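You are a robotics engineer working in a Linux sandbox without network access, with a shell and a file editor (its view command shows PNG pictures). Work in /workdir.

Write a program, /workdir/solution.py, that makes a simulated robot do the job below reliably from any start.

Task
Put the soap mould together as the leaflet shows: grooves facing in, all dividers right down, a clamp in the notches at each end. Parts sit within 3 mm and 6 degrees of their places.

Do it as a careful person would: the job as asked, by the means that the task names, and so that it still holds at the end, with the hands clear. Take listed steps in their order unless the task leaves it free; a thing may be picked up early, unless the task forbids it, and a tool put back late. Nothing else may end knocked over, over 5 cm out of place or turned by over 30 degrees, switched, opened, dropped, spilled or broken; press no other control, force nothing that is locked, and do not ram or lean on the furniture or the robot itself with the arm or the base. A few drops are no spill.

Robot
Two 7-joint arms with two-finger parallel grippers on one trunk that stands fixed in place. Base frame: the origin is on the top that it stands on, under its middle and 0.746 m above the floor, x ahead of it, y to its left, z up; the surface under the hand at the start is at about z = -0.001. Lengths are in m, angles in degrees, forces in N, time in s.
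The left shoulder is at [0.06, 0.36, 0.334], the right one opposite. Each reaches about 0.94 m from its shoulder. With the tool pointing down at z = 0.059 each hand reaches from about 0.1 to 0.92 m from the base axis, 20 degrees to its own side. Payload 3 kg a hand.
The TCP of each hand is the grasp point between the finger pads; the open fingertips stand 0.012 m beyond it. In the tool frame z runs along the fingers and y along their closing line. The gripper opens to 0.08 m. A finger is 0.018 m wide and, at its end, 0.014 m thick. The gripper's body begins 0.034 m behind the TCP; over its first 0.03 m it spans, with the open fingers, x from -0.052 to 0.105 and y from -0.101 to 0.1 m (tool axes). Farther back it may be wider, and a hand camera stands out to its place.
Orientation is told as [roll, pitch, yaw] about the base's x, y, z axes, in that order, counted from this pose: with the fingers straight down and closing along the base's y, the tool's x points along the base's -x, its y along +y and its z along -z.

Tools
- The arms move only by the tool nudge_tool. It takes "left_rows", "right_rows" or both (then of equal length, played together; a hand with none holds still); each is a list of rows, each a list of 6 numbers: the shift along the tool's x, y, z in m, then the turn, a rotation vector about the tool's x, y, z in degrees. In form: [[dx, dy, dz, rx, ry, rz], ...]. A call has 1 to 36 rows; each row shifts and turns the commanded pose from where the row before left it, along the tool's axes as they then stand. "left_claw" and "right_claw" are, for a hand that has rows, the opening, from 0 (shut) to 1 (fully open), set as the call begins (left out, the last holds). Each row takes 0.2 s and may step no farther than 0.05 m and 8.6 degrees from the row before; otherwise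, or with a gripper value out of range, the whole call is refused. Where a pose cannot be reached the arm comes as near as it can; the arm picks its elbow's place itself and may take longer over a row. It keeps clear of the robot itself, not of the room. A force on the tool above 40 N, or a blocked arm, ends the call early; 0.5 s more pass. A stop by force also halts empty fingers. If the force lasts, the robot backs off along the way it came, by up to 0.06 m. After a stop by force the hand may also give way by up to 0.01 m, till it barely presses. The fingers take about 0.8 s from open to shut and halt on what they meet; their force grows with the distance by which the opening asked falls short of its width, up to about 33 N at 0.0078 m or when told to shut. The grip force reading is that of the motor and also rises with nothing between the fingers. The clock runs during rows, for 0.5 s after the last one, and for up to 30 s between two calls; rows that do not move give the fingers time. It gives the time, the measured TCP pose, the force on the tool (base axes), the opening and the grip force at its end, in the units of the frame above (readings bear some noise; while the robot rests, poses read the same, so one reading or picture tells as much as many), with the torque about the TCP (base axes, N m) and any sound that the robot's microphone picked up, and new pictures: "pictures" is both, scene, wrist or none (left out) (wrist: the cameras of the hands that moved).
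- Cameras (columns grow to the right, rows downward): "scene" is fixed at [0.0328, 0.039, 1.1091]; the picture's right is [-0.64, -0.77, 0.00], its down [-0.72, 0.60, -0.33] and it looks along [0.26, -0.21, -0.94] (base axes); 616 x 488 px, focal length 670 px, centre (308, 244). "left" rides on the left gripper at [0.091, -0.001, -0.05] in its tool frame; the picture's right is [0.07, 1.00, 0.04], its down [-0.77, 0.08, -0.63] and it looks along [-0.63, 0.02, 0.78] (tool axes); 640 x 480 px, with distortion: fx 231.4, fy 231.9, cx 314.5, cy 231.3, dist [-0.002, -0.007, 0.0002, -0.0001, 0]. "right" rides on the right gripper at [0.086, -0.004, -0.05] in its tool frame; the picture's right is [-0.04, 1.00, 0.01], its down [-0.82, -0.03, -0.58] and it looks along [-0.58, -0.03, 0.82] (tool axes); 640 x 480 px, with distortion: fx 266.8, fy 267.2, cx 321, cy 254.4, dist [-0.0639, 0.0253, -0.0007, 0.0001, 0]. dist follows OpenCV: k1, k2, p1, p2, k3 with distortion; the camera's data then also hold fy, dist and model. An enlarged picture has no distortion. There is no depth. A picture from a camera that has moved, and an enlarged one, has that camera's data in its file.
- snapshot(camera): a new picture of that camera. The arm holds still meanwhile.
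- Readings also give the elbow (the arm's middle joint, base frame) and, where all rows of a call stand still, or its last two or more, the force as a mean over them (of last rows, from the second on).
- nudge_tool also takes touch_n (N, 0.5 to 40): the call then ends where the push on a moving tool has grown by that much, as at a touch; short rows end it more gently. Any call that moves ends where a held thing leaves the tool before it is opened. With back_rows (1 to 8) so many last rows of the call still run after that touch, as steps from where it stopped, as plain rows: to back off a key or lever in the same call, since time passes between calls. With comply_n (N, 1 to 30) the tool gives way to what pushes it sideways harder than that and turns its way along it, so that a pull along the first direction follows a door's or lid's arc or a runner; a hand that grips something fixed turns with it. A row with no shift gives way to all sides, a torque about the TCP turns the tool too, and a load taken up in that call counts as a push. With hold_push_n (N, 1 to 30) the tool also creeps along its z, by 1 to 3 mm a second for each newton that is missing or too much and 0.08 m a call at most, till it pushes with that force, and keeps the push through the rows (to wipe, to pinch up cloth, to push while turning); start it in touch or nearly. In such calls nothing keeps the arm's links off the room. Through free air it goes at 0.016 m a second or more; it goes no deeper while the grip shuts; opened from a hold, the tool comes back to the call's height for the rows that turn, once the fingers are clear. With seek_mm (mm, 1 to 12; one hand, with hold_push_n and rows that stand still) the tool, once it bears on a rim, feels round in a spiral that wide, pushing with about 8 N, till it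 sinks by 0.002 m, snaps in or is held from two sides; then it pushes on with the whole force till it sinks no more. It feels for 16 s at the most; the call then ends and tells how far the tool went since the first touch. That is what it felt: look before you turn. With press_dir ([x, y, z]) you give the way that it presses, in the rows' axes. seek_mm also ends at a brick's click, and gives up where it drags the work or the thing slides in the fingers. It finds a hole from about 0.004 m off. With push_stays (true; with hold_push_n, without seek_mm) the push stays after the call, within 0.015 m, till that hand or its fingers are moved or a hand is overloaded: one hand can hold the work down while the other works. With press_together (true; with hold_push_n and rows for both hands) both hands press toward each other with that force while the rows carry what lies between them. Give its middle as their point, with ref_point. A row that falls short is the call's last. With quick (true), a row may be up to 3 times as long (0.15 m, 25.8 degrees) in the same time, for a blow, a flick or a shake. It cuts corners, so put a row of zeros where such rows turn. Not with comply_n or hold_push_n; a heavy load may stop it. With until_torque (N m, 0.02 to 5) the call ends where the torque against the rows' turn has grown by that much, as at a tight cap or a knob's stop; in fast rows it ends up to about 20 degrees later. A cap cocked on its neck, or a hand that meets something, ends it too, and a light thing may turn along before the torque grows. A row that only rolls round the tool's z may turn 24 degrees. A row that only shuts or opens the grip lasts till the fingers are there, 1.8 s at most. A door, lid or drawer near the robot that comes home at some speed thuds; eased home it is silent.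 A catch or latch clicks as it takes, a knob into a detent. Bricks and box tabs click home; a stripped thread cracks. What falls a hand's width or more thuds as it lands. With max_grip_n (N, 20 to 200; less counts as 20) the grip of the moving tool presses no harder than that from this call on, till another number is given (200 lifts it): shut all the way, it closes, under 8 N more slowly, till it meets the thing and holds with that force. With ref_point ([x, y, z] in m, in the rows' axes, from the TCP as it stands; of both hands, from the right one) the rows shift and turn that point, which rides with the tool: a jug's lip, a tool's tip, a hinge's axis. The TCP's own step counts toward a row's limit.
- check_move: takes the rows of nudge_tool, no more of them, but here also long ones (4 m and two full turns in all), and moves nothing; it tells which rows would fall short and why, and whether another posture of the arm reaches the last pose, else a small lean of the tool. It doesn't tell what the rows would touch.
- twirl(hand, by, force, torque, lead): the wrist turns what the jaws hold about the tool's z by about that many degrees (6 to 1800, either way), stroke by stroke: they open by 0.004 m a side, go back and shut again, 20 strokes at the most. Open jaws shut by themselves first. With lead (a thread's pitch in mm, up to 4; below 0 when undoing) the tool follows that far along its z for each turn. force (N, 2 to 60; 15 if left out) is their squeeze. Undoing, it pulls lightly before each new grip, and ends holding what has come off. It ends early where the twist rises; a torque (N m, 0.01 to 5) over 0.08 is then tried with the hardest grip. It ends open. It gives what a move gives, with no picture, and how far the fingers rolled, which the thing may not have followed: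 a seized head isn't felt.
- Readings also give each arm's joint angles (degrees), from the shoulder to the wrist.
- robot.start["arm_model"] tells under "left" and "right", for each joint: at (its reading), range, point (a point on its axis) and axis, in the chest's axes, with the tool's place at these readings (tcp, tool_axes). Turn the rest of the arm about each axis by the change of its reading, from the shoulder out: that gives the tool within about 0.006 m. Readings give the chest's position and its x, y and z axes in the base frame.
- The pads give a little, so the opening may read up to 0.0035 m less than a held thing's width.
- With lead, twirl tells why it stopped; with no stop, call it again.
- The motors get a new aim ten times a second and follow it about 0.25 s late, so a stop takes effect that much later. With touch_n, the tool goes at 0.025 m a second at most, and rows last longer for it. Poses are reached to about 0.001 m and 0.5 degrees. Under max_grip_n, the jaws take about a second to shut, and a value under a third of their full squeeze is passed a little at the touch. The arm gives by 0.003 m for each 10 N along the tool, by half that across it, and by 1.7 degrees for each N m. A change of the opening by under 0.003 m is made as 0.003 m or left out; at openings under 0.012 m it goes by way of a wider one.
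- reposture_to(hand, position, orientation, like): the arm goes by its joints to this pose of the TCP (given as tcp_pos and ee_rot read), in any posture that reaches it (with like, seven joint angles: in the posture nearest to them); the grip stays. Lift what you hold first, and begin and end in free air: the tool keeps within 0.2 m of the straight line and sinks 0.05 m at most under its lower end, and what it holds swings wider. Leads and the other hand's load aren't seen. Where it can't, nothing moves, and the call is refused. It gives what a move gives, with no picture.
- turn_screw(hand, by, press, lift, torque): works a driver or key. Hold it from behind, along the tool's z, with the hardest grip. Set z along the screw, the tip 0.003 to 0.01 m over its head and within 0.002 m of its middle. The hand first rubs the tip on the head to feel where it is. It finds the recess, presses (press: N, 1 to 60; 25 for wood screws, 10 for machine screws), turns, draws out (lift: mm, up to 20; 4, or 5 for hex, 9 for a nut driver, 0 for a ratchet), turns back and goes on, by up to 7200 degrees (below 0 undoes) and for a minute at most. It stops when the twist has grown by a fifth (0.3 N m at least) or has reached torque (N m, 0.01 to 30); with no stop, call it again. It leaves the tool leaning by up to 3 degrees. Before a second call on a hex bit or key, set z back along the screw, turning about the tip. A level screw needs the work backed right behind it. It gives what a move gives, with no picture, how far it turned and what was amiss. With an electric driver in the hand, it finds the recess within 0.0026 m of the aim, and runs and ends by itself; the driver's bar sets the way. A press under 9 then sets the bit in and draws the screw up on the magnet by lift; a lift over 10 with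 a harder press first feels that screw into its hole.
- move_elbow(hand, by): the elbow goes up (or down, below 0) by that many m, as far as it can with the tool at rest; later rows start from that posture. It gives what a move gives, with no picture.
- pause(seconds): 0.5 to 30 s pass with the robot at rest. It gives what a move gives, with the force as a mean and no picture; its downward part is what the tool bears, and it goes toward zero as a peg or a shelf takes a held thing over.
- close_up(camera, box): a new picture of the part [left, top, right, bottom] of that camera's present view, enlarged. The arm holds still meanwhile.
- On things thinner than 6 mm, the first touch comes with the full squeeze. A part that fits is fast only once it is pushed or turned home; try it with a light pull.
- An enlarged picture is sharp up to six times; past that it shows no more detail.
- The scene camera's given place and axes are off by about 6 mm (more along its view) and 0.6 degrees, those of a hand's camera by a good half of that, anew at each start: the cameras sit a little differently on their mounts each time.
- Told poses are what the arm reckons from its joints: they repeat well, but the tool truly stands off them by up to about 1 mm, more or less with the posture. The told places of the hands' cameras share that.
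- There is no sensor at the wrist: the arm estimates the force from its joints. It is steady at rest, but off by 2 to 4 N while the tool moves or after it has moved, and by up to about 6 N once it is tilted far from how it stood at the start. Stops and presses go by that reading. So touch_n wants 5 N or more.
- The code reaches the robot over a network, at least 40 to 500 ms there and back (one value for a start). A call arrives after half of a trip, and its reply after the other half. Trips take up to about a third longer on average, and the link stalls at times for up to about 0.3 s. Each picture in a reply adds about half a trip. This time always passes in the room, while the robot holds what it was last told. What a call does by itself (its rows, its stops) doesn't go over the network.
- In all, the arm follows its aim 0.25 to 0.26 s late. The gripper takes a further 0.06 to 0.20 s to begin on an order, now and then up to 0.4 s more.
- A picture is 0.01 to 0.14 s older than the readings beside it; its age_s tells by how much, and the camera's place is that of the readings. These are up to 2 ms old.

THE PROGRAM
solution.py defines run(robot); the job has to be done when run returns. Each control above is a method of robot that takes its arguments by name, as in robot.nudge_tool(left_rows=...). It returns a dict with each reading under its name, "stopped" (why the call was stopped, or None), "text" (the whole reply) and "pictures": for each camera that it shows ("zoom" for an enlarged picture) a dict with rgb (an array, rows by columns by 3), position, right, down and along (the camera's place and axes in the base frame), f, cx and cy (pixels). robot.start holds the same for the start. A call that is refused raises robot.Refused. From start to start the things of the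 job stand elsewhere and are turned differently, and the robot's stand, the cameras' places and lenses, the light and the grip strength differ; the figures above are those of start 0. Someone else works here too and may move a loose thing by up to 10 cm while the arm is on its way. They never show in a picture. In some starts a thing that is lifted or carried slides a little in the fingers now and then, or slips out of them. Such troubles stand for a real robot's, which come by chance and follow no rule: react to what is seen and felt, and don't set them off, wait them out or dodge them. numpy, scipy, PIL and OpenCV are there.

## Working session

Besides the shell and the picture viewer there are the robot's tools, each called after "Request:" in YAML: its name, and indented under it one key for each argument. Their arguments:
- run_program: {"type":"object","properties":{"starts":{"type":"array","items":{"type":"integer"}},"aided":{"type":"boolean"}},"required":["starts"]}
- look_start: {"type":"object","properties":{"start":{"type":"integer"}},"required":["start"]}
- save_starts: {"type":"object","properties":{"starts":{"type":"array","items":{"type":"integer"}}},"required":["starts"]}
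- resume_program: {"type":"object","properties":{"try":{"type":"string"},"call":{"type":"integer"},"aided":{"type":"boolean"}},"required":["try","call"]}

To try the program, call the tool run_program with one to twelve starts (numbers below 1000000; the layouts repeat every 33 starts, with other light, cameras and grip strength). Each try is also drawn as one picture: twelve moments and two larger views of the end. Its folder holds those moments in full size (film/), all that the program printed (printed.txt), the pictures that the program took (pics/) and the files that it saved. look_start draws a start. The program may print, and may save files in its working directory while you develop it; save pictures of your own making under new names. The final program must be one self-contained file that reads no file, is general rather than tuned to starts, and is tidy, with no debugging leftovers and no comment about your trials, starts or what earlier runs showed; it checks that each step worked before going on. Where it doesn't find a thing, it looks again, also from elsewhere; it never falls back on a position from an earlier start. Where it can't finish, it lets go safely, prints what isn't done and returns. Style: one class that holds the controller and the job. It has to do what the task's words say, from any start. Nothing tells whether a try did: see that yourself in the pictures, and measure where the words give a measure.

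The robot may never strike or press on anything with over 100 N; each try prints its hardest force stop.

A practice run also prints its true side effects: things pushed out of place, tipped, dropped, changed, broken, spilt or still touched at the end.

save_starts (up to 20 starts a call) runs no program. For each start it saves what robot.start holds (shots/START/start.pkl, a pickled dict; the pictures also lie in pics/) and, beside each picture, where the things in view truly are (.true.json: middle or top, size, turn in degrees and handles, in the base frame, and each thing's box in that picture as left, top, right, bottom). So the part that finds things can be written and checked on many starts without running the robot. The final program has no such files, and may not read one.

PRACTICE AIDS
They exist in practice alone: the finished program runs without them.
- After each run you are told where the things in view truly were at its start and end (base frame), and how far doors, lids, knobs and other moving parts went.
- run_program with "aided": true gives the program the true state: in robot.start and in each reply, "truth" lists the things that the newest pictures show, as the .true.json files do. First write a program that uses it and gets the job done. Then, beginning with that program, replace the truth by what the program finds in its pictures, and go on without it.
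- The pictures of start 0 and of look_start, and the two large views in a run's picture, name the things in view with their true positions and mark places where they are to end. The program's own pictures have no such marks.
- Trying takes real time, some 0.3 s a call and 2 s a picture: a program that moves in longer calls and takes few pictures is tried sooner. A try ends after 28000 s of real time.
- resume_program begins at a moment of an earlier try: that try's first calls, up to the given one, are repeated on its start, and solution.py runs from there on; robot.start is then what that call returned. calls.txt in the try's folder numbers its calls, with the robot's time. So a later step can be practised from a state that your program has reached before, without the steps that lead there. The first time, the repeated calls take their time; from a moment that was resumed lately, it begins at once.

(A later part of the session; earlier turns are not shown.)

```bash
cd /workdir && md5sum solution.py dev/solution_v8.py && cat dev/chk.py && cat > /tmp/d65.txt <<'EOF'
1998 262 -75 14 -91 196 -73 40 -91 265 20 44 179 259 -189 57 88 327 -77 40 89 260 -170 44 -1 265 39 57 88 262 -75 49 -91 263 -29 49 -2 261 -120 49 -2 262 -75 49 -2
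1999 286 -46 13 176 290 20 40 176 381 -53 44 86 168 -38 55 -4 280 -113 39 -4 189 -40 42 -94 401 -54 57 176 285 -46 48 176 332 -50 49 86 285 -47 48 86 238 -43 48 86
2000 300 -26 15 -75 364 -9 42 105 325 -119 46 15 269 85 59 -75 236 -44 42 -75 275 66 46 -165 330 -138 59 105 300 -26 51 105 300 -27 51 15 312 -71 51 -165 288 18 51 -165
2001 317 108 11 -94 383 104 37 86 310 13 41 -4 309 -8 54 -94 251 113 37 -94 324 204 41 176 325 224 54 86 317 109 46 -94 317 108 46 176 314 62 46 -4 321 155 46 -4
2002 277 66 11 4 281 1 37 4 370 72 42 94 389 75 55 -176 271 131 37 -176 183 59 40 -86 162 57 52 -176 276 66 46 -176 321 69 46 94 276 65 46 94 230 62 45 -86
2003 283 -68 14 -92 347 -70 40 88 281 -160 43 -2 287 44 56 -92 220 -66 40 -92 287 24 43 178 279 -179 56 89 283 -68 48 -92 284 -68 48 178 282 -113 48 178 285 -23 48 -2
EOF
python3 dev/chk.py < /tmp/d65.txt
```

```text
364ce9dda5477bc2a658c50dbee8f930  solution.py
364ce9dda5477bc2a658c50dbee8f930  dev/solution_v8.py
"""stdin: start; then x y z yaw (mm, deg) of base, lw, ew, clamp, lw, ew, clamp, ld, cd, cd, cd"""
import sys,numpy as np
K='lw ew c lw ew c ld cd cd cd'.split()
S={'lw':[(0,-67.5,27,0),(0,67.5,27,180)],'ew':[(-97.5,0,31,-90),(97.5,0,31,90)],'c':[(-118,0,44,0),(118,0,44,0)],'ld':[(0,0,36,0)],'cd':[(x,0,36,90) for x in(-47.5,0,47.5)]}
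for l in sys.stdin:
    n,*v=l.split();v=np.array(v,float).reshape(11,4);a=np.radians(v[0,3]);R=np.array([[np.cos(a),-np.sin(a),0],[np.sin(a),np.cos(a),0],[0,0,1]])
    P=(v[1:,:3]-v[0,:3])@R;G=np.array([min(S[k],key=lambda s:np.linalg.norm(p-.96*np.array(s[:3]))) for k,p in zip(K,P)])
    s=(P*G[:,:3]).sum()/(G[:,:3]**2).sum();per=np.array([360 if 'w' in k else 180 for k in K]);A=abs((v[1:,3]-v[0,3]-G[:,3]+per/2)%per-per/2)
    print(n,'seats',len({(k,*g) for k,g in zip(K,G)}),'worst mm %.1f deg %.0f'%(np.linalg.norm(P-s*G[:,:3],axis=1).max(),A.max()))
1998 seats 10 worst mm 1.4 deg 1
1999 seats 10 worst mm 2.3 deg 0
2000 seats 10 worst mm 1.6 deg 0
2001 seats 10 worst mm 1.1 deg 0
2002 seats 10 worst mm 2.4 deg 0
2003 seats 10 worst mm 1.3 deg 1
```

Request:
run_program:
  starts: [2004,2005,2006,2007,2008,2009]

```text
start 2004: the program ran to its end; ended at 684 s after 549 calls; force stops 0; side effects: none; picture: runs/066_start2004/film.png
truly, at the start (base frame, m): soap mould base middle [0.311, -0.019, 0.015], turned -83.0 degrees; long wall middle [0.272, 0.289, 0.03], turned 99.0 degrees; end wall middle [0.316, -0.18, 0.026], turned 9.0 degrees; mould clamp middle [0.333, -0.364, 0.019], turned -85.0 degrees; long wall middle [0.225, 0.282, 0.03], turned -81.0 degrees; end wall middle [0.321, -0.217, 0.026], turned -171.0 degrees; mould clamp middle [0.306, -0.424, 0.014], turned -73.0 degrees; long divider middle [0.327, 0.288, 0.031], turned -81.0 degrees; cross divider middle [0.327, -0.252, 0.031], turned 9.0 degrees; cross divider middle [0.332, -0.287, 0.031], turned 8.0 degrees; cross divider middle [0.337, -0.32, 0.031], turned 9.0 degrees; mould leaflet middle [0.546, 0.033, 0.128], turned -81.0 degrees; mould parts board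 middle [0.317, -0.002, 0.006], turned -81.0 degrees
truly, at the end (base frame, m): soap mould base middle [0.311, -0.018, 0.015], turned -83.0 degrees; long wall middle [0.247, -0.026, 0.041], turned -83.0 degrees; end wall middle [0.3, 0.074, 0.045], turned -173.0 degrees; mould clamp middle [0.324, -0.129, 0.057], turned -83.0 degrees; long wall middle [0.375, -0.01, 0.041], turned 97.0 degrees; end wall middle [0.323, -0.11, 0.045], turned 7.0 degrees; mould clamp middle [0.297, 0.093, 0.057], turned -83.0 degrees; long divider middle [0.312, -0.018, 0.05], turned 97.0 degrees; cross divider middle [0.311, -0.018, 0.05], turned 7.0 degrees; cross divider middle [0.317, -0.062, 0.05], turned 7.0 degrees; cross divider middle [0.306, 0.027, 0.05], turned -173.0 degrees
truly, parts that move: carboy pump slides from 0 (shut) to 30 (open) mm: -0 at the start, -0 to -0 on the way, -0 at the end
The mould is put together.

start 2005: the program ran to its end; ended at 966 s after 631 calls; force stops 0; side effects: none; picture: runs/066_start2005/film.png
truly, at the start (base frame, m): soap mould base middle [0.321, -0.035, 0.011], turned -80.0 degrees; long wall middle [0.283, 0.286, 0.026], turned 100.0 degrees; end wall middle [0.343, -0.198, 0.022], turned 11.0 degrees; mould clamp middle [0.371, -0.396, 0.015], turned -67.0 degrees; long wall middle [0.235, 0.277, 0.026], turned -79.0 degrees; end wall middle [0.351, -0.237, 0.022], turned -169.0 degrees; mould clamp middle [0.411, -0.446, 0.01], turned 90.0 degrees; long divider middle [0.34, 0.286, 0.027], turned -79.0 degrees; cross divider middle [0.357, -0.273, 0.027], turned 11.0 degrees; cross divider middle [0.364, -0.308, 0.027], turned 11.0 degrees; cross divider middle [0.37, -0.343, 0.027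], turned 11.0 degrees; mould leaflet middle [0.567, 0.028, 0.123], turned -79.0 degrees; mould parts board middle [0.339, -0.014, 0.002], turned -79.0 degrees
truly, at the end (base frame, m): soap mould base middle [0.321, -0.035, 0.011], turned -80.0 degrees; long wall middle [0.256, -0.046, 0.038], turned -80.0 degrees; end wall middle [0.304, 0.059, 0.042], turned -170.0 degrees; mould clamp middle [0.3, 0.08, 0.055], turned -79.0 degrees; long wall middle [0.386, -0.023, 0.038], turned 100.0 degrees; end wall middle [0.338, -0.129, 0.042], turned 10.0 degrees; mould clamp middle [0.341, -0.149, 0.055], turned 100.0 degrees; long divider middle [0.321, -0.035, 0.047], turned -80.0 degrees; cross divider middle [0.329, -0.08, 0.047], turned -170.0 degrees; cross divider middle [0.321, -0.035, 0.047], turned -170.0 degrees; cross divider middle [0.313, 0.011, 0.047], turned -170.0 degrees
truly, parts that move: carboy pump slides from 0 (shut) to 30 (open) mm: -0 at the start, -0 to -0 on the way, -0 at the end
Mishap: the long divider has slipped out of the fingers
Mishap: the long divider has slipped out of the fingers
The mould is put together.

start 2006: the program ran to its end; ended at 642 s after 548 calls; force stops 0; side effects: none; picture: runs/066_start2006/film.png
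truly, at the start (base frame, m): soap mould base middle [0.322, -0.139, 0.02], turned -80.0 degrees; long wall middle [0.288, 0.163, 0.035], turned 100.0 degrees; end wall middle [0.345, -0.319, 0.031], turned -169.0 degrees; mould clamp middle [0.369, -0.516, 0.024], turned 90.0 degrees; long wall middle [0.239, 0.154, 0.035], turned -80.0 degrees; end wall middle [0.352, -0.357, 0.031], turned -170.0 degrees; mould clamp middle [0.365, -0.619, 0.019], turned 161.0 degrees; long divider middle [0.346, 0.176, 0.036], turned -84.0 degrees; cross divider middle [0.359, -0.395, 0.036], turned 10.0 degrees; cross divider middle [0.365, -0.431, 0.036], turned 10.0 degrees; cross divider middle [0.371, -0.466, 0.036], turned 10.0 degrees; mould leaflet middle [0.569, -0.094, 0.132], turned -80.0 degrees; mould parts board middle [0.341, -0.136, 0.011], turned -80.0 degrees; carboy pump middle [0.957, -0.07, 0.262], slid to -0.0 (shut 0.0, open 0.03)
truly, at the end (base frame, m): soap mould base middle [0.322, -0.139, 0.02], turned -80.0 degrees; long wall middle [0.387, -0.127, 0.046], turned 100.0 degrees; end wall middle [0.306, -0.045, 0.05], turned -170.0 degrees; mould clamp middle [0.343, -0.253, 0.063], turned 100.0 degrees; long wall middle [0.258, -0.151, 0.046], turned -80.0 degrees; end wall middle [0.34, -0.233, 0.05], turned 10.0 degrees; mould clamp middle [0.302, -0.026, 0.063], turned 100.0 degrees; long divider middle [0.323, -0.139, 0.055], turned -80.0 degrees; cross divider middle [0.331, -0.184, 0.055], turned 10.0 degrees; cross divider middle [0.314, -0.094, 0.055], turned 10.0 degrees; cross divider middle [0.323, -0.139, 0.055], turned 10.0 degrees
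truly, parts that move: carboy pump slides from 0 (shut) to 30 (open) mm: -0 at the start, -0 to -0 on the way, -0 at the end
The mould is put together.

start 2007: the program ran to its end; ended at 1159 s after 710 calls; force stops 0; side effects: none; picture: runs/066_start2007/film.png
truly, at the start (base frame, m): soap mould base middle [0.321, 0.177, 0.019], turned -100.0 degrees; long wall middle [0.39, 0.47, 0.033], turned 80.0 degrees; end wall middle [0.282, 0.002, 0.029], turned -10.0 degrees; mould clamp middle [0.238, -0.169, 0.022], turned -97.0 degrees; long wall middle [0.362, 0.47, 0.033], turned -101.0 degrees; end wall middle [0.275, -0.037, 0.029], turned 170.0 degrees; mould clamp middle [0.261, -0.274, 0.017], turned -60.0 degrees; long divider middle [0.441, 0.452, 0.034], turned -100.0 degrees; cross divider middle [0.269, -0.072, 0.034], turned -10.0 degrees; cross divider middle [0.264, -0.107, 0.034], turned -10.0 degrees; cross divider middle [0.258, -0.141, 0.034], turned -10.0 degrees; mould leaflet middle [0.571, 0.114, 0.131], turned -100.0 degrees; mould parts board middle [0.34, 0.174, 0.009], turned -100.0 degrees; carboy pump middle [0.952, -0.013, 0.26], slid to -0.0 (shut 0.0, open 0.03)
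truly, at the end (base frame, m): soap mould base middle [0.321, 0.177, 0.019], turned -99.0 degrees; long wall middle [0.386, 0.167, 0.045], turned 81.0 degrees; end wall middle [0.305, 0.084, 0.049], turned -10.0 degrees; mould clamp middle [0.303, 0.065, 0.061], turned 81.0 degrees; long wall middle [0.256, 0.188, 0.045], turned -99.0 degrees; end wall middle [0.336, 0.271, 0.049], turned 170.0 degrees; mould clamp middle [0.34, 0.291, 0.061], turned -100.0 degrees; long divider middle [0.321, 0.177, 0.054], turned -99.0 degrees; cross divider middle [0.328, 0.223, 0.054], turned -10.0 degrees; cross divider middle [0.321, 0.178, 0.054], turned -10.0 degrees; cross divider middle [0.313, 0.132, 0.054], turned -9.0 degrees; emergency lamp crank middle [0.736, -0.684, 0.186], turned to 0.0 degrees (shut 0.0, open 360.0)
truly, parts that move: carboy pump slides from 0 (shut) to 30 (open) mm: -0 at the start, -0 to -0 on the way, -0 at the end; lantern button slides from 0 (shut) to 5 (open) mm: -0 at the start, -0 to -0 on the way, -0 at the end; emergency lamp crank turns from 0 (shut) to 360 (open) degrees: 0 at the start, 0 to 0 on the way, 0 at the end
Mishap: the end wall has slipped out of the fingers
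The mould is put together.

start 2008: the program ran to its end; ended at 752 s after 606 calls; force stops 0; side effects: none; picture: runs/066_start2008/film.png
truly, at the start (base frame, m): soap mould base middle [0.275, 0.023, 0.013], turned -151.0 degrees; long wall middle [0.291, 0.326, 0.027], turned 94.0 degrees; end wall middle [0.292, -0.152, 0.023], turned 4.0 degrees; mould clamp middle [0.322, -0.335, 0.017], turned 86.0 degrees; long wall middle [0.242, 0.323, 0.027], turned -86.0 degrees; end wall middle [0.294, -0.191, 0.023], turned -176.0 degrees; mould clamp middle [0.266, -0.43, 0.011], turned -161.0 degrees; long divider middle [0.346, 0.32, 0.028], turned -86.0 degrees; cross divider middle [0.296, -0.226, 0.028], turned 4.0 degrees; cross divider middle [0.298, -0.261, 0.028], turned 4.0 degrees; cross divider middle [0.291, -0.302, 0.028], turned -4.0 degrees; mould leaflet middle [0.541, 0.042, 0.125], turned -86.0 degrees; carboy pump middle [0.941, 0.032, 0.254], slid to -0.0 (shut 0.0, open 0.03); mould parts board middle [0.309, 0.028, 0.004], turned -86.0 degrees; lantern button middle [0.881, -0.441, 0.159], slid to -0.0 (shut 0.0, open 0.005); rechargeable lantern middle [0.93, -0.471, 0.229], turned -121.0 degrees
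truly, at the end (base frame, m): soap mould base middle [0.276, 0.023, 0.013], turned -151.0 degrees; long wall middle [0.244, 0.08, 0.039], turned -151.0 degrees; end wall middle [0.194, -0.022, 0.043], turned -61.0 degrees; mould clamp middle [0.375, 0.078, 0.055], turned -152.0 degrees; long wall middle [0.307, -0.034, 0.039], turned 29.0 degrees; end wall middle [0.358, 0.068, 0.043], turned 119.0 degrees; mould clamp middle [0.176, -0.032, 0.055], turned -151.0 degrees; long divider middle [0.276, 0.023, 0.047], turned 29.0 degrees; cross divider middle [0.316, 0.045, 0.047], turned 119.0 degrees; cross divider middle [0.276, 0.023, 0.047], turned -61.0 degrees; cross divider middle [0.236, 0.001, 0.047], turned -61.0 degrees
truly, parts that move: carboy pump slides from 0 (shut) to 30 (open) mm: -0 at the start, -0 to -0 on the way, -0 at the end; lantern button slides from 0 (shut) to 5 (open) mm: -0 at the start, -0 to -0 on the way, -0 at the end
The mould is put together.

start 2009: the program ran to its end; ended at 881 s after 558 calls; force stops 0; side effects: none; picture: runs/066_start2009/film.png
truly, at the start (base frame, m): soap mould base middle [0.322, 0.05, 0.012], turned -85.0 degrees; long wall middle [0.305, 0.341, 0.027], turned 95.0 degrees; end wall middle [0.325, -0.114, 0.023], turned 1.0 degrees; mould clamp middle [0.333, -0.336, 0.016], turned -87.0 degrees; long wall middle [0.257, 0.337, 0.027], turned -85.0 degrees; end wall middle [0.32, -0.175, 0.023], turned -175.0 degrees; mould clamp middle [0.292, -0.432, 0.011], turned -17.0 degrees; long divider middle [0.361, 0.336, 0.028], turned -85.0 degrees; cross divider middle [0.323, -0.211, 0.028], turned 5.0 degrees; cross divider middle [0.326, -0.245, 0.028], turned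 5.0 degrees; cross divider middle [0.328, -0.28, 0.028], turned 5.0 degrees; mould leaflet middle [0.561, 0.063, 0.125], turned -85.0 degrees; carboy pump middle [0.964, 0.036, 0.254], slid to -0.0 (shut 0.0, open 0.03); mould parts board middle [0.33, 0.044, 0.003], turned -85.0 degrees
truly, at the end (base frame, m): soap mould base middle [0.322, 0.05, 0.012], turned -85.0 degrees; long wall middle [0.258, 0.044, 0.038], turned -85.0 degrees; end wall middle [0.313, 0.144, 0.042], turned -175.0 degrees; mould clamp middle [0.333, -0.063, 0.055], turned 95.0 degrees; long wall middle [0.387, 0.056, 0.038], turned 95.0 degrees; end wall middle [0.331, -0.043, 0.042], turned 6.0 degrees; mould clamp middle [0.311, 0.163, 0.055], turned -85.0 degrees; long divider middle [0.322, 0.051, 0.047], turned -84.0 degrees; cross divider middle [0.318, 0.096, 0.047], turned 5.0 degrees; cross divider middle [0.322, 0.051, 0.047], turned 5.0 degrees; cross divider middle [0.327, 0.005, 0.047], turned 5.0 degrees
truly, parts that move: carboy pump slides from 0 (shut) to 30 (open) mm: -0 at the start, -0 to -0 on the way, -0 at the end; lantern button slides from 0 (shut) to 5 (open) mm: -0 at the start, -0 to -0 on the way, -0 at the end
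The mould is put together.
```

```bash
cd /workdir && cat > /tmp/d66.txt <<'EOF'
2004 311 -18 15 -83 247 -26 41 -83 300 74 45 -173 324 -129 57 -83 375 -10 41 97 323 -110 45 7 297 93 57 -83 312 -18 50 97 311 -18 50 7 317 -62 50 7 306 27 50 -173
2005 321 -35 11 -80 256 -46 38 -80 304 59 42 -170 300 80 55 -79 386 -23 38 100 338 -129 42 10 341 -149 55 100 321 -35 47 -80 329 -80 47 -170 321 -35 47 -170 313 11 47 -170
2006 322 -139 20 -80 387 -127 46 100 306 -45 50 -170 343 -253 63 100 258 -151 46 -80 340 -233 50 10 302 -26 63 100 323 -139 55 -80 331 -184 55 10 314 -94 55 10 323 -139 55 10
2007 321 177 19 -99 386 167 45 81 305 84 49 -10 303 65 61 81 256 188 45 -99 336 271 49 170 340 291 61 -100 321 177 54 -99 328 223 54 -10 321 178 54 -10 313 132 54 -9
2008 276 23 13 -151 244 80 39 -151 194 -22 43 -61 375 78 55 -152 307 -34 39 29 358 68 43 119 176 -32 55 -151 276 23 47 29 316 45 47 119 276 23 47 -61 236 1 47 -61
2009 322 50 12 -85 258 44 38 -85 313 144 42 -175 333 -63 55 95 387 56 38 95 331 -43 42 6 311 163 55 -85 322 51 47 -84 318 96 47 5 322 51 47 5 327 5 47 5
EOF
python3 dev/chk.py < /tmp/d66.txt; wc -l solution.py
```

```text
2004 seats 10 worst mm 1.2 deg 0
2005 seats 10 worst mm 1.2 deg 1
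2006 seats 10 worst mm 1.5 deg 0
2007 seats 10 worst mm 1.6 deg 1
2008 seats 10 worst mm 0.9 deg 1
2009 seats 10 worst mm 1.3 deg 1
1785 solution.py
```

View /workdir/runs/066_start2007/film.png

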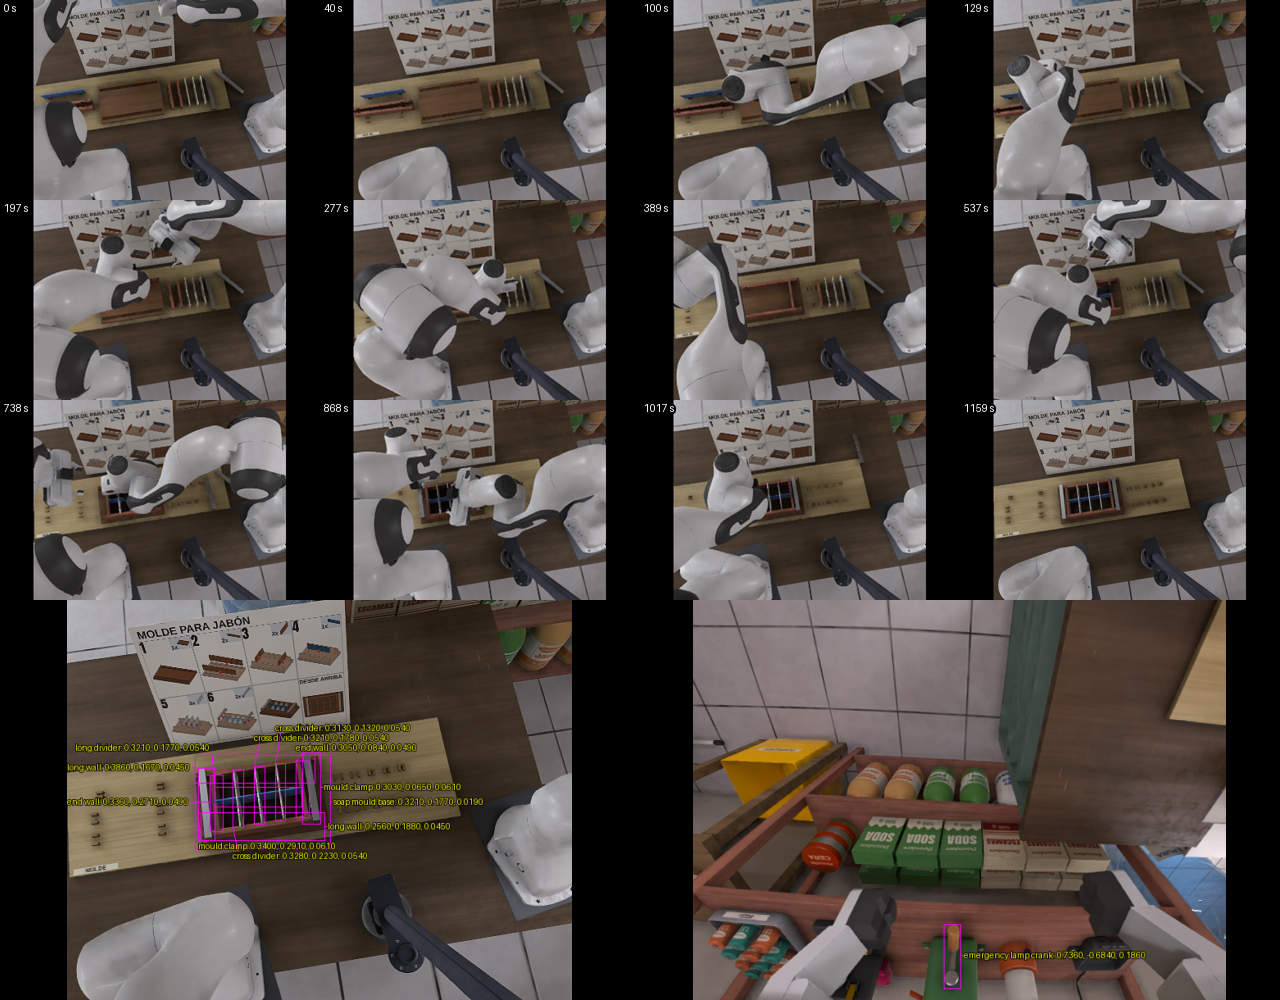

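Request:
run_program:
  starts: [2010,2011,2012,2013,2014,2015]

```text
start 2010: the program ran to its end; ended at 977 s after 651 calls; force stops 0; side effects: none; picture: runs/067_start2010/film.png
truly, at the start (base frame, m): soap mould base middle [0.305, 0.04, 0.011], turned -83.0 degrees; long wall middle [0.287, 0.35, 0.026], turned 104.0 degrees; end wall middle [0.3, -0.125, 0.022], turned 6.0 degrees; mould clamp middle [0.322, -0.321, 0.015], turned 85.0 degrees; long wall middle [0.232, 0.341, 0.026], turned -84.0 degrees; end wall middle [0.304, -0.162, 0.022], turned -174.0 degrees; mould clamp middle [0.339, -0.419, 0.01], turned -168.0 degrees; long divider middle [0.327, 0.332, 0.026], turned -79.0 degrees; cross divider middle [0.307, -0.197, 0.026], turned 6.0 degrees; cross divider middle [0.311, -0.231, 0.026], turned 6.0 degrees; cross divider middle [0.314, -0.265, 0.026], turned 6.0 degrees; mould leaflet middle [0.54, 0.077, 0.124], turned -84.0 degrees; carboy pump middle [0.927, 0.083, 0.253], slid to -0.0 (shut 0.0, open 0.03); lantern button middle [0.889, -0.509, 0.155], slid to -0.0 (shut 0.0, open 0.005); mould parts board middle [0.31, 0.053, 0.002], turned -84.0 degrees; rechargeable lantern middle [0.928, -0.474, 0.22], turned -48.0 degrees
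truly, at the end (base frame, m): soap mould base middle [0.303, 0.048, 0.011], turned -83.0 degrees; long wall middle [0.24, 0.041, 0.037], turned -83.0 degrees; end wall middle [0.315, -0.044, 0.041], turned 7.0 degrees; mould clamp middle [0.317, -0.063, 0.053], turned 97.0 degrees; long wall middle [0.367, 0.056, 0.037], turned 97.0 degrees; end wall middle [0.292, 0.14, 0.041], turned -173.0 degrees; mould clamp middle [0.289, 0.16, 0.053], turned -83.0 degrees; long divider middle [0.304, 0.048, 0.045], turned 97.0 degrees; cross divider middle [0.298, 0.093, 0.045], turned -173.0 degrees; cross divider middle [0.304, 0.048, 0.045], turned 7.0 degrees; cross divider middle [0.31, 0.004, 0.045], turned 7.0 degrees
truly, parts that move: carboy pump slides from 0 (shut) to 30 (open) mm: -0 at the start, -0 to -0 on the way, -0 at the end; lantern button slides from 0 (shut) to 5 (open) mm: -0 at the start, -0 to -0 on the way, -0 at the end
Mishap: the long divider is not where it was
Mishap: the clamp is not where it was
The mould is put together.

start 2011: the program ran to its end; ended at 977 s after 559 calls; force stops 0; side effects: none; picture: runs/067_start2011/film.png
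truly, at the start (base frame, m): soap mould base middle [0.289, 0.075, 0.012], turned -162.0 degrees; long wall middle [0.303, 0.365, 0.028], turned 94.0 degrees; end wall middle [0.307, -0.118, 0.024], turned 4.0 degrees; mould clamp middle [0.325, -0.305, 0.017], turned 94.0 degrees; long wall middle [0.254, 0.361, 0.028], turned -86.0 degrees; end wall middle [0.309, -0.157, 0.024], turned -176.0 degrees; mould clamp middle [0.341, -0.374, 0.012], turned -50.0 degrees; long divider middle [0.359, 0.359, 0.029], turned -86.0 degrees; cross divider middle [0.312, -0.193, 0.029], turned 4.0 degrees; cross divider middle [0.314, -0.228, 0.029], turned 4.0 degrees; cross divider middle [0.317, -0.263, 0.029], turned 4.0 degrees; mould leaflet middle [0.555, 0.08, 0.125], turned -86.0 degrees; mould parts board middle [0.324, 0.064, 0.004], turned -86.0 degrees
truly, at the end (base frame, m): soap mould base middle [0.289, 0.075, 0.012], turned -162.0 degrees; long wall middle [0.268, 0.138, 0.038], turned -162.0 degrees; end wall middle [0.379, 0.105, 0.043], turned 108.0 degrees; mould clamp middle [0.398, 0.111, 0.056], turned -162.0 degrees; long wall middle [0.309, 0.013, 0.039], turned 18.0 degrees; end wall middle [0.199, 0.046, 0.041], turned -72.0 degrees; mould clamp middle [0.18, 0.039, 0.054], turned -162.0 degrees; long divider middle [0.289, 0.075, 0.047], turned 18.0 degrees; cross divider middle [0.332, 0.09, 0.048], turned -72.0 degrees; cross divider middle [0.245, 0.061, 0.047], turned -72.0 degrees; cross divider middle [0.289, 0.076, 0.047], turned -72.0 degrees
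The mould is put together.

start 2012: the program ran to its end; ended at 722 s after 598 calls; force stops 0; side effects: none; picture: runs/067_start2012/film.png
truly, at the start (base frame, m): soap mould base middle [0.331, -0.058, 0.013], turned -91.0 degrees; long wall middle [0.298, 0.248, 0.028], turned 99.0 degrees; end wall middle [0.342, -0.23, 0.024], turned 9.0 degrees; mould clamp middle [0.352, -0.409, 0.017], turned -79.0 degrees; long wall middle [0.25, 0.241, 0.028], turned -81.0 degrees; end wall middle [0.348, -0.268, 0.024], turned -171.0 degrees; mould clamp middle [0.381, -0.511, 0.012], turned -40.0 degrees; long divider middle [0.353, 0.247, 0.029], turned -81.0 degrees; cross divider middle [0.353, -0.304, 0.029], turned 9.0 degrees; cross divider middle [0.359, -0.338, 0.029], turned 9.0 degrees; cross divider middle [0.364, -0.373, 0.029], turned 9.0 degrees; mould leaflet middle [0.572, -0.013, 0.126], turned -81.0 degrees; mould parts board middle [0.343, -0.048, 0.004], turned -81.0 degrees; carboy pump middle [0.954, 0.011, 0.255], slid to -0.0 (shut 0.0, open 0.03)
truly, at the end (base frame, m): soap mould base middle [0.331, -0.058, 0.013], turned -91.0 degrees; long wall middle [0.396, -0.059, 0.039], turned 89.0 degrees; end wall middle [0.333, 0.036, 0.043], turned 179.0 degrees; mould clamp middle [0.329, -0.172, 0.056], turned -91.0 degrees; long wall middle [0.266, -0.056, 0.039], turned -91.0 degrees; end wall middle [0.33, -0.153, 0.043], turned -1.0 degrees; mould clamp middle [0.333, 0.057, 0.056], turned -91.0 degrees; long divider middle [0.332, -0.058, 0.048], turned -91.0 degrees; cross divider middle [0.33, -0.104, 0.048], turned -1.0 degrees; cross divider middle [0.332, -0.012, 0.048], turned -1.0 degrees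; cross divider middle [0.331, -0.058, 0.048], turned -1.0 degrees
truly, parts that move: carboy pump slides from 0 (shut) to 30 (open) mm: -0 at the start, -0 to -0 on the way, -0 at the end
Mishap: the clamp has slipped out of the fingers
The mould is put together.

start 2013: the program ran to its end; ended at 724 s after 565 calls; force stops 0; side effects: none; picture: runs/067_start2013/film.png
truly, at the start (base frame, m): soap mould base middle [0.3, -0.083, 0.019], turned 0.0 degrees; long wall middle [0.347, 0.216, 0.035], turned 87.0 degrees; end wall middle [0.29, -0.265, 0.031], turned -3.0 degrees; mould clamp middle [0.264, -0.463, 0.024], turned 103.0 degrees; long wall middle [0.299, 0.219, 0.035], turned -93.0 degrees; end wall middle [0.287, -0.304, 0.031], turned 177.0 degrees; mould clamp middle [0.232, -0.551, 0.018], turned -64.0 degrees; long divider middle [0.402, 0.203, 0.036], turned -93.0 degrees; cross divider middle [0.285, -0.34, 0.036], turned -3.0 degrees; cross divider middle [0.283, -0.375, 0.036], turned -3.0 degrees; cross divider middle [0.281, -0.41, 0.036], turned -3.0 degrees; mould leaflet middle [0.561, -0.1, 0.132], turned -93.0 degrees; carboy pump middle [0.936, -0.172, 0.261], slid to -0.0 (shut 0.0, open 0.03); mould parts board middle [0.33, -0.086, 0.011], turned -93.0 degrees
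truly, at the end (base frame, m): soap mould base middle [0.3, -0.083, 0.019], turned 0.0 degrees; long wall middle [0.3, -0.017, 0.045], turned 180.0 degrees; end wall middle [0.204, -0.083, 0.048], turned -90.0 degrees; mould clamp middle [0.415, -0.083, 0.063], turned -180.0 degrees; long wall middle [0.3, -0.148, 0.045], turned 0.0 degrees; end wall middle [0.395, -0.083, 0.05], turned 90.0 degrees; mould clamp middle [0.185, -0.083, 0.061], turned -180.0 degrees; long divider middle [0.3, -0.082, 0.054], turned 180.0 degrees; cross divider middle [0.254, -0.083, 0.054], turned -90.0 degrees; cross divider middle [0.345, -0.083, 0.054], turned 90.0 degrees; cross divider middle [0.3, -0.083, 0.054], turned 90.0 degrees
truly, parts that move: carboy pump slides from 0 (shut) to 30 (open) mm: -0 at the start, -0 to -0 on the way, -0 at the end
The mould is put together.

start 2014: the program ran to its end; ended at 726 s after 547 calls; force stops 0; side effects: none; picture: runs/067_start2014/film.png
truly, at the start (base frame, m): soap mould base middle [0.315, 0.138, 0.019], turned -98.0 degrees; long wall middle [0.369, 0.411, 0.033], turned -99.0 degrees; end wall middle [0.274, -0.04, 0.029], turned -8.0 degrees; mould clamp middle [0.251, -0.234, 0.022], turned -106.0 degrees; long wall middle [0.323, 0.417, 0.033], turned -98.0 degrees; end wall middle [0.268, -0.077, 0.029], turned 172.0 degrees; mould clamp middle [0.25, -0.343, 0.017], turned 160.0 degrees; long divider middle [0.416, 0.394, 0.033], turned -98.0 degrees; cross divider middle [0.263, -0.114, 0.033], turned -8.0 degrees; cross divider middle [0.258, -0.147, 0.033], turned -8.0 degrees; cross divider middle [0.253, -0.18, 0.033], turned -8.0 degrees; mould leaflet middle [0.556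, 0.092, 0.132], turned -98.0 degrees; mould parts board middle [0.327, 0.126, 0.01], turned -98.0 degrees
truly, at the end (base frame, m): soap mould base middle [0.315, 0.138, 0.019], turned -98.0 degrees; long wall middle [0.377, 0.128, 0.044], turned 81.0 degrees; end wall middle [0.301, 0.048, 0.047], turned -8.0 degrees; mould clamp middle [0.331, 0.245, 0.059], turned -99.0 degrees; long wall middle [0.253, 0.147, 0.044], turned -99.0 degrees; end wall middle [0.328, 0.227, 0.047], turned 172.0 degrees; mould clamp middle [0.298, 0.029, 0.059], turned -99.0 degrees; long divider middle [0.315, 0.137, 0.052], turned -98.0 degrees; cross divider middle [0.315, 0.137, 0.052], turned -8.0 degrees; cross divider middle [0.308, 0.094, 0.052], turned -8.0 degrees; cross divider middle [0.321, 0.181, 0.052], turned -8.0 degrees; emergency lamp crank middle [0.737, -0.703, 0.186], turned to 0.0 degrees (shut 0.0, open 360.0)
truly, parts that move: emergency lamp crank turns from 0 (shut) to 360 (open) degrees: 0 at the start, 0 to 0 on the way, 0 at the end; carboy pump slides from 0 (shut) to 30 (open) mm: -0 at the start, -0 to -0 on the way, -0 at the end; lantern button slides from 0 (shut) to 5 (open) mm: -0 at the start, -0 to -0 on the way, -0 at the end
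The mould is put together.

start 2015: the program ran to its end; ended at 653 s after 552 calls; force stops 0; side effects: none; picture: runs/067_start2015/film.png
truly, at the start (base frame, m): soap mould base middle [0.329, -0.147, 0.017], turned -75.0 degrees; long wall middle [0.276, 0.145, 0.032], turned 103.0 degrees; end wall middle [0.358, -0.329, 0.028], turned 13.0 degrees; mould clamp middle [0.428, -0.508, 0.021], turned 98.0 degrees; long wall middle [0.228, 0.134, 0.032], turned -77.0 degrees; end wall middle [0.367, -0.366, 0.028], turned -167.0 degrees; mould clamp middle [0.375, -0.602, 0.01], turned 66.0 degrees; long divider middle [0.331, 0.148, 0.032], turned -77.0 degrees; cross divider middle [0.375, -0.401, 0.032], turned 13.0 degrees; cross divider middle [0.383, -0.435, 0.032], turned 13.0 degrees; cross divider middle [0.391, -0.469, 0.032], turned 13.0 degrees; mould leaflet middle [0.572, -0.094, 0.129], turned -77.0 degrees; mould parts board middle [0.345, -0.147, 0.008], turned -77.0 degrees; carboy pump middle [0.968, -0.051, 0.259], slid to -0.0 (shut 0.0, open 0.03)
truly, at the end (base frame, m): soap mould base middle [0.329, -0.147, 0.017], turned -75.0 degrees; long wall middle [0.392, -0.13, 0.043], turned 105.0 degrees; end wall middle [0.352, -0.238, 0.047], turned 15.0 degrees; mould clamp middle [0.357, -0.258, 0.06], turned -75.0 degrees; long wall middle [0.265, -0.164, 0.043], turned -75.0 degrees; end wall middle [0.304, -0.056, 0.047], turned -165.0 degrees; mould clamp middle [0.3, -0.036, 0.06], turned -75.0 degrees; long divider middle [0.328, -0.147, 0.052], turned 105.0 degrees; cross divider middle [0.34, -0.191, 0.052], turned 15.0 degrees; cross divider middle [0.328, -0.147, 0.052], turned 15.0 degrees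; cross divider middle [0.316, -0.103, 0.052], turned 15.0 degrees
truly, parts that move: carboy pump slides from 0 (shut) to 30 (open) mm: -0 at the start, -0 to -0 on the way, -0 at the end
The mould is put together.
```

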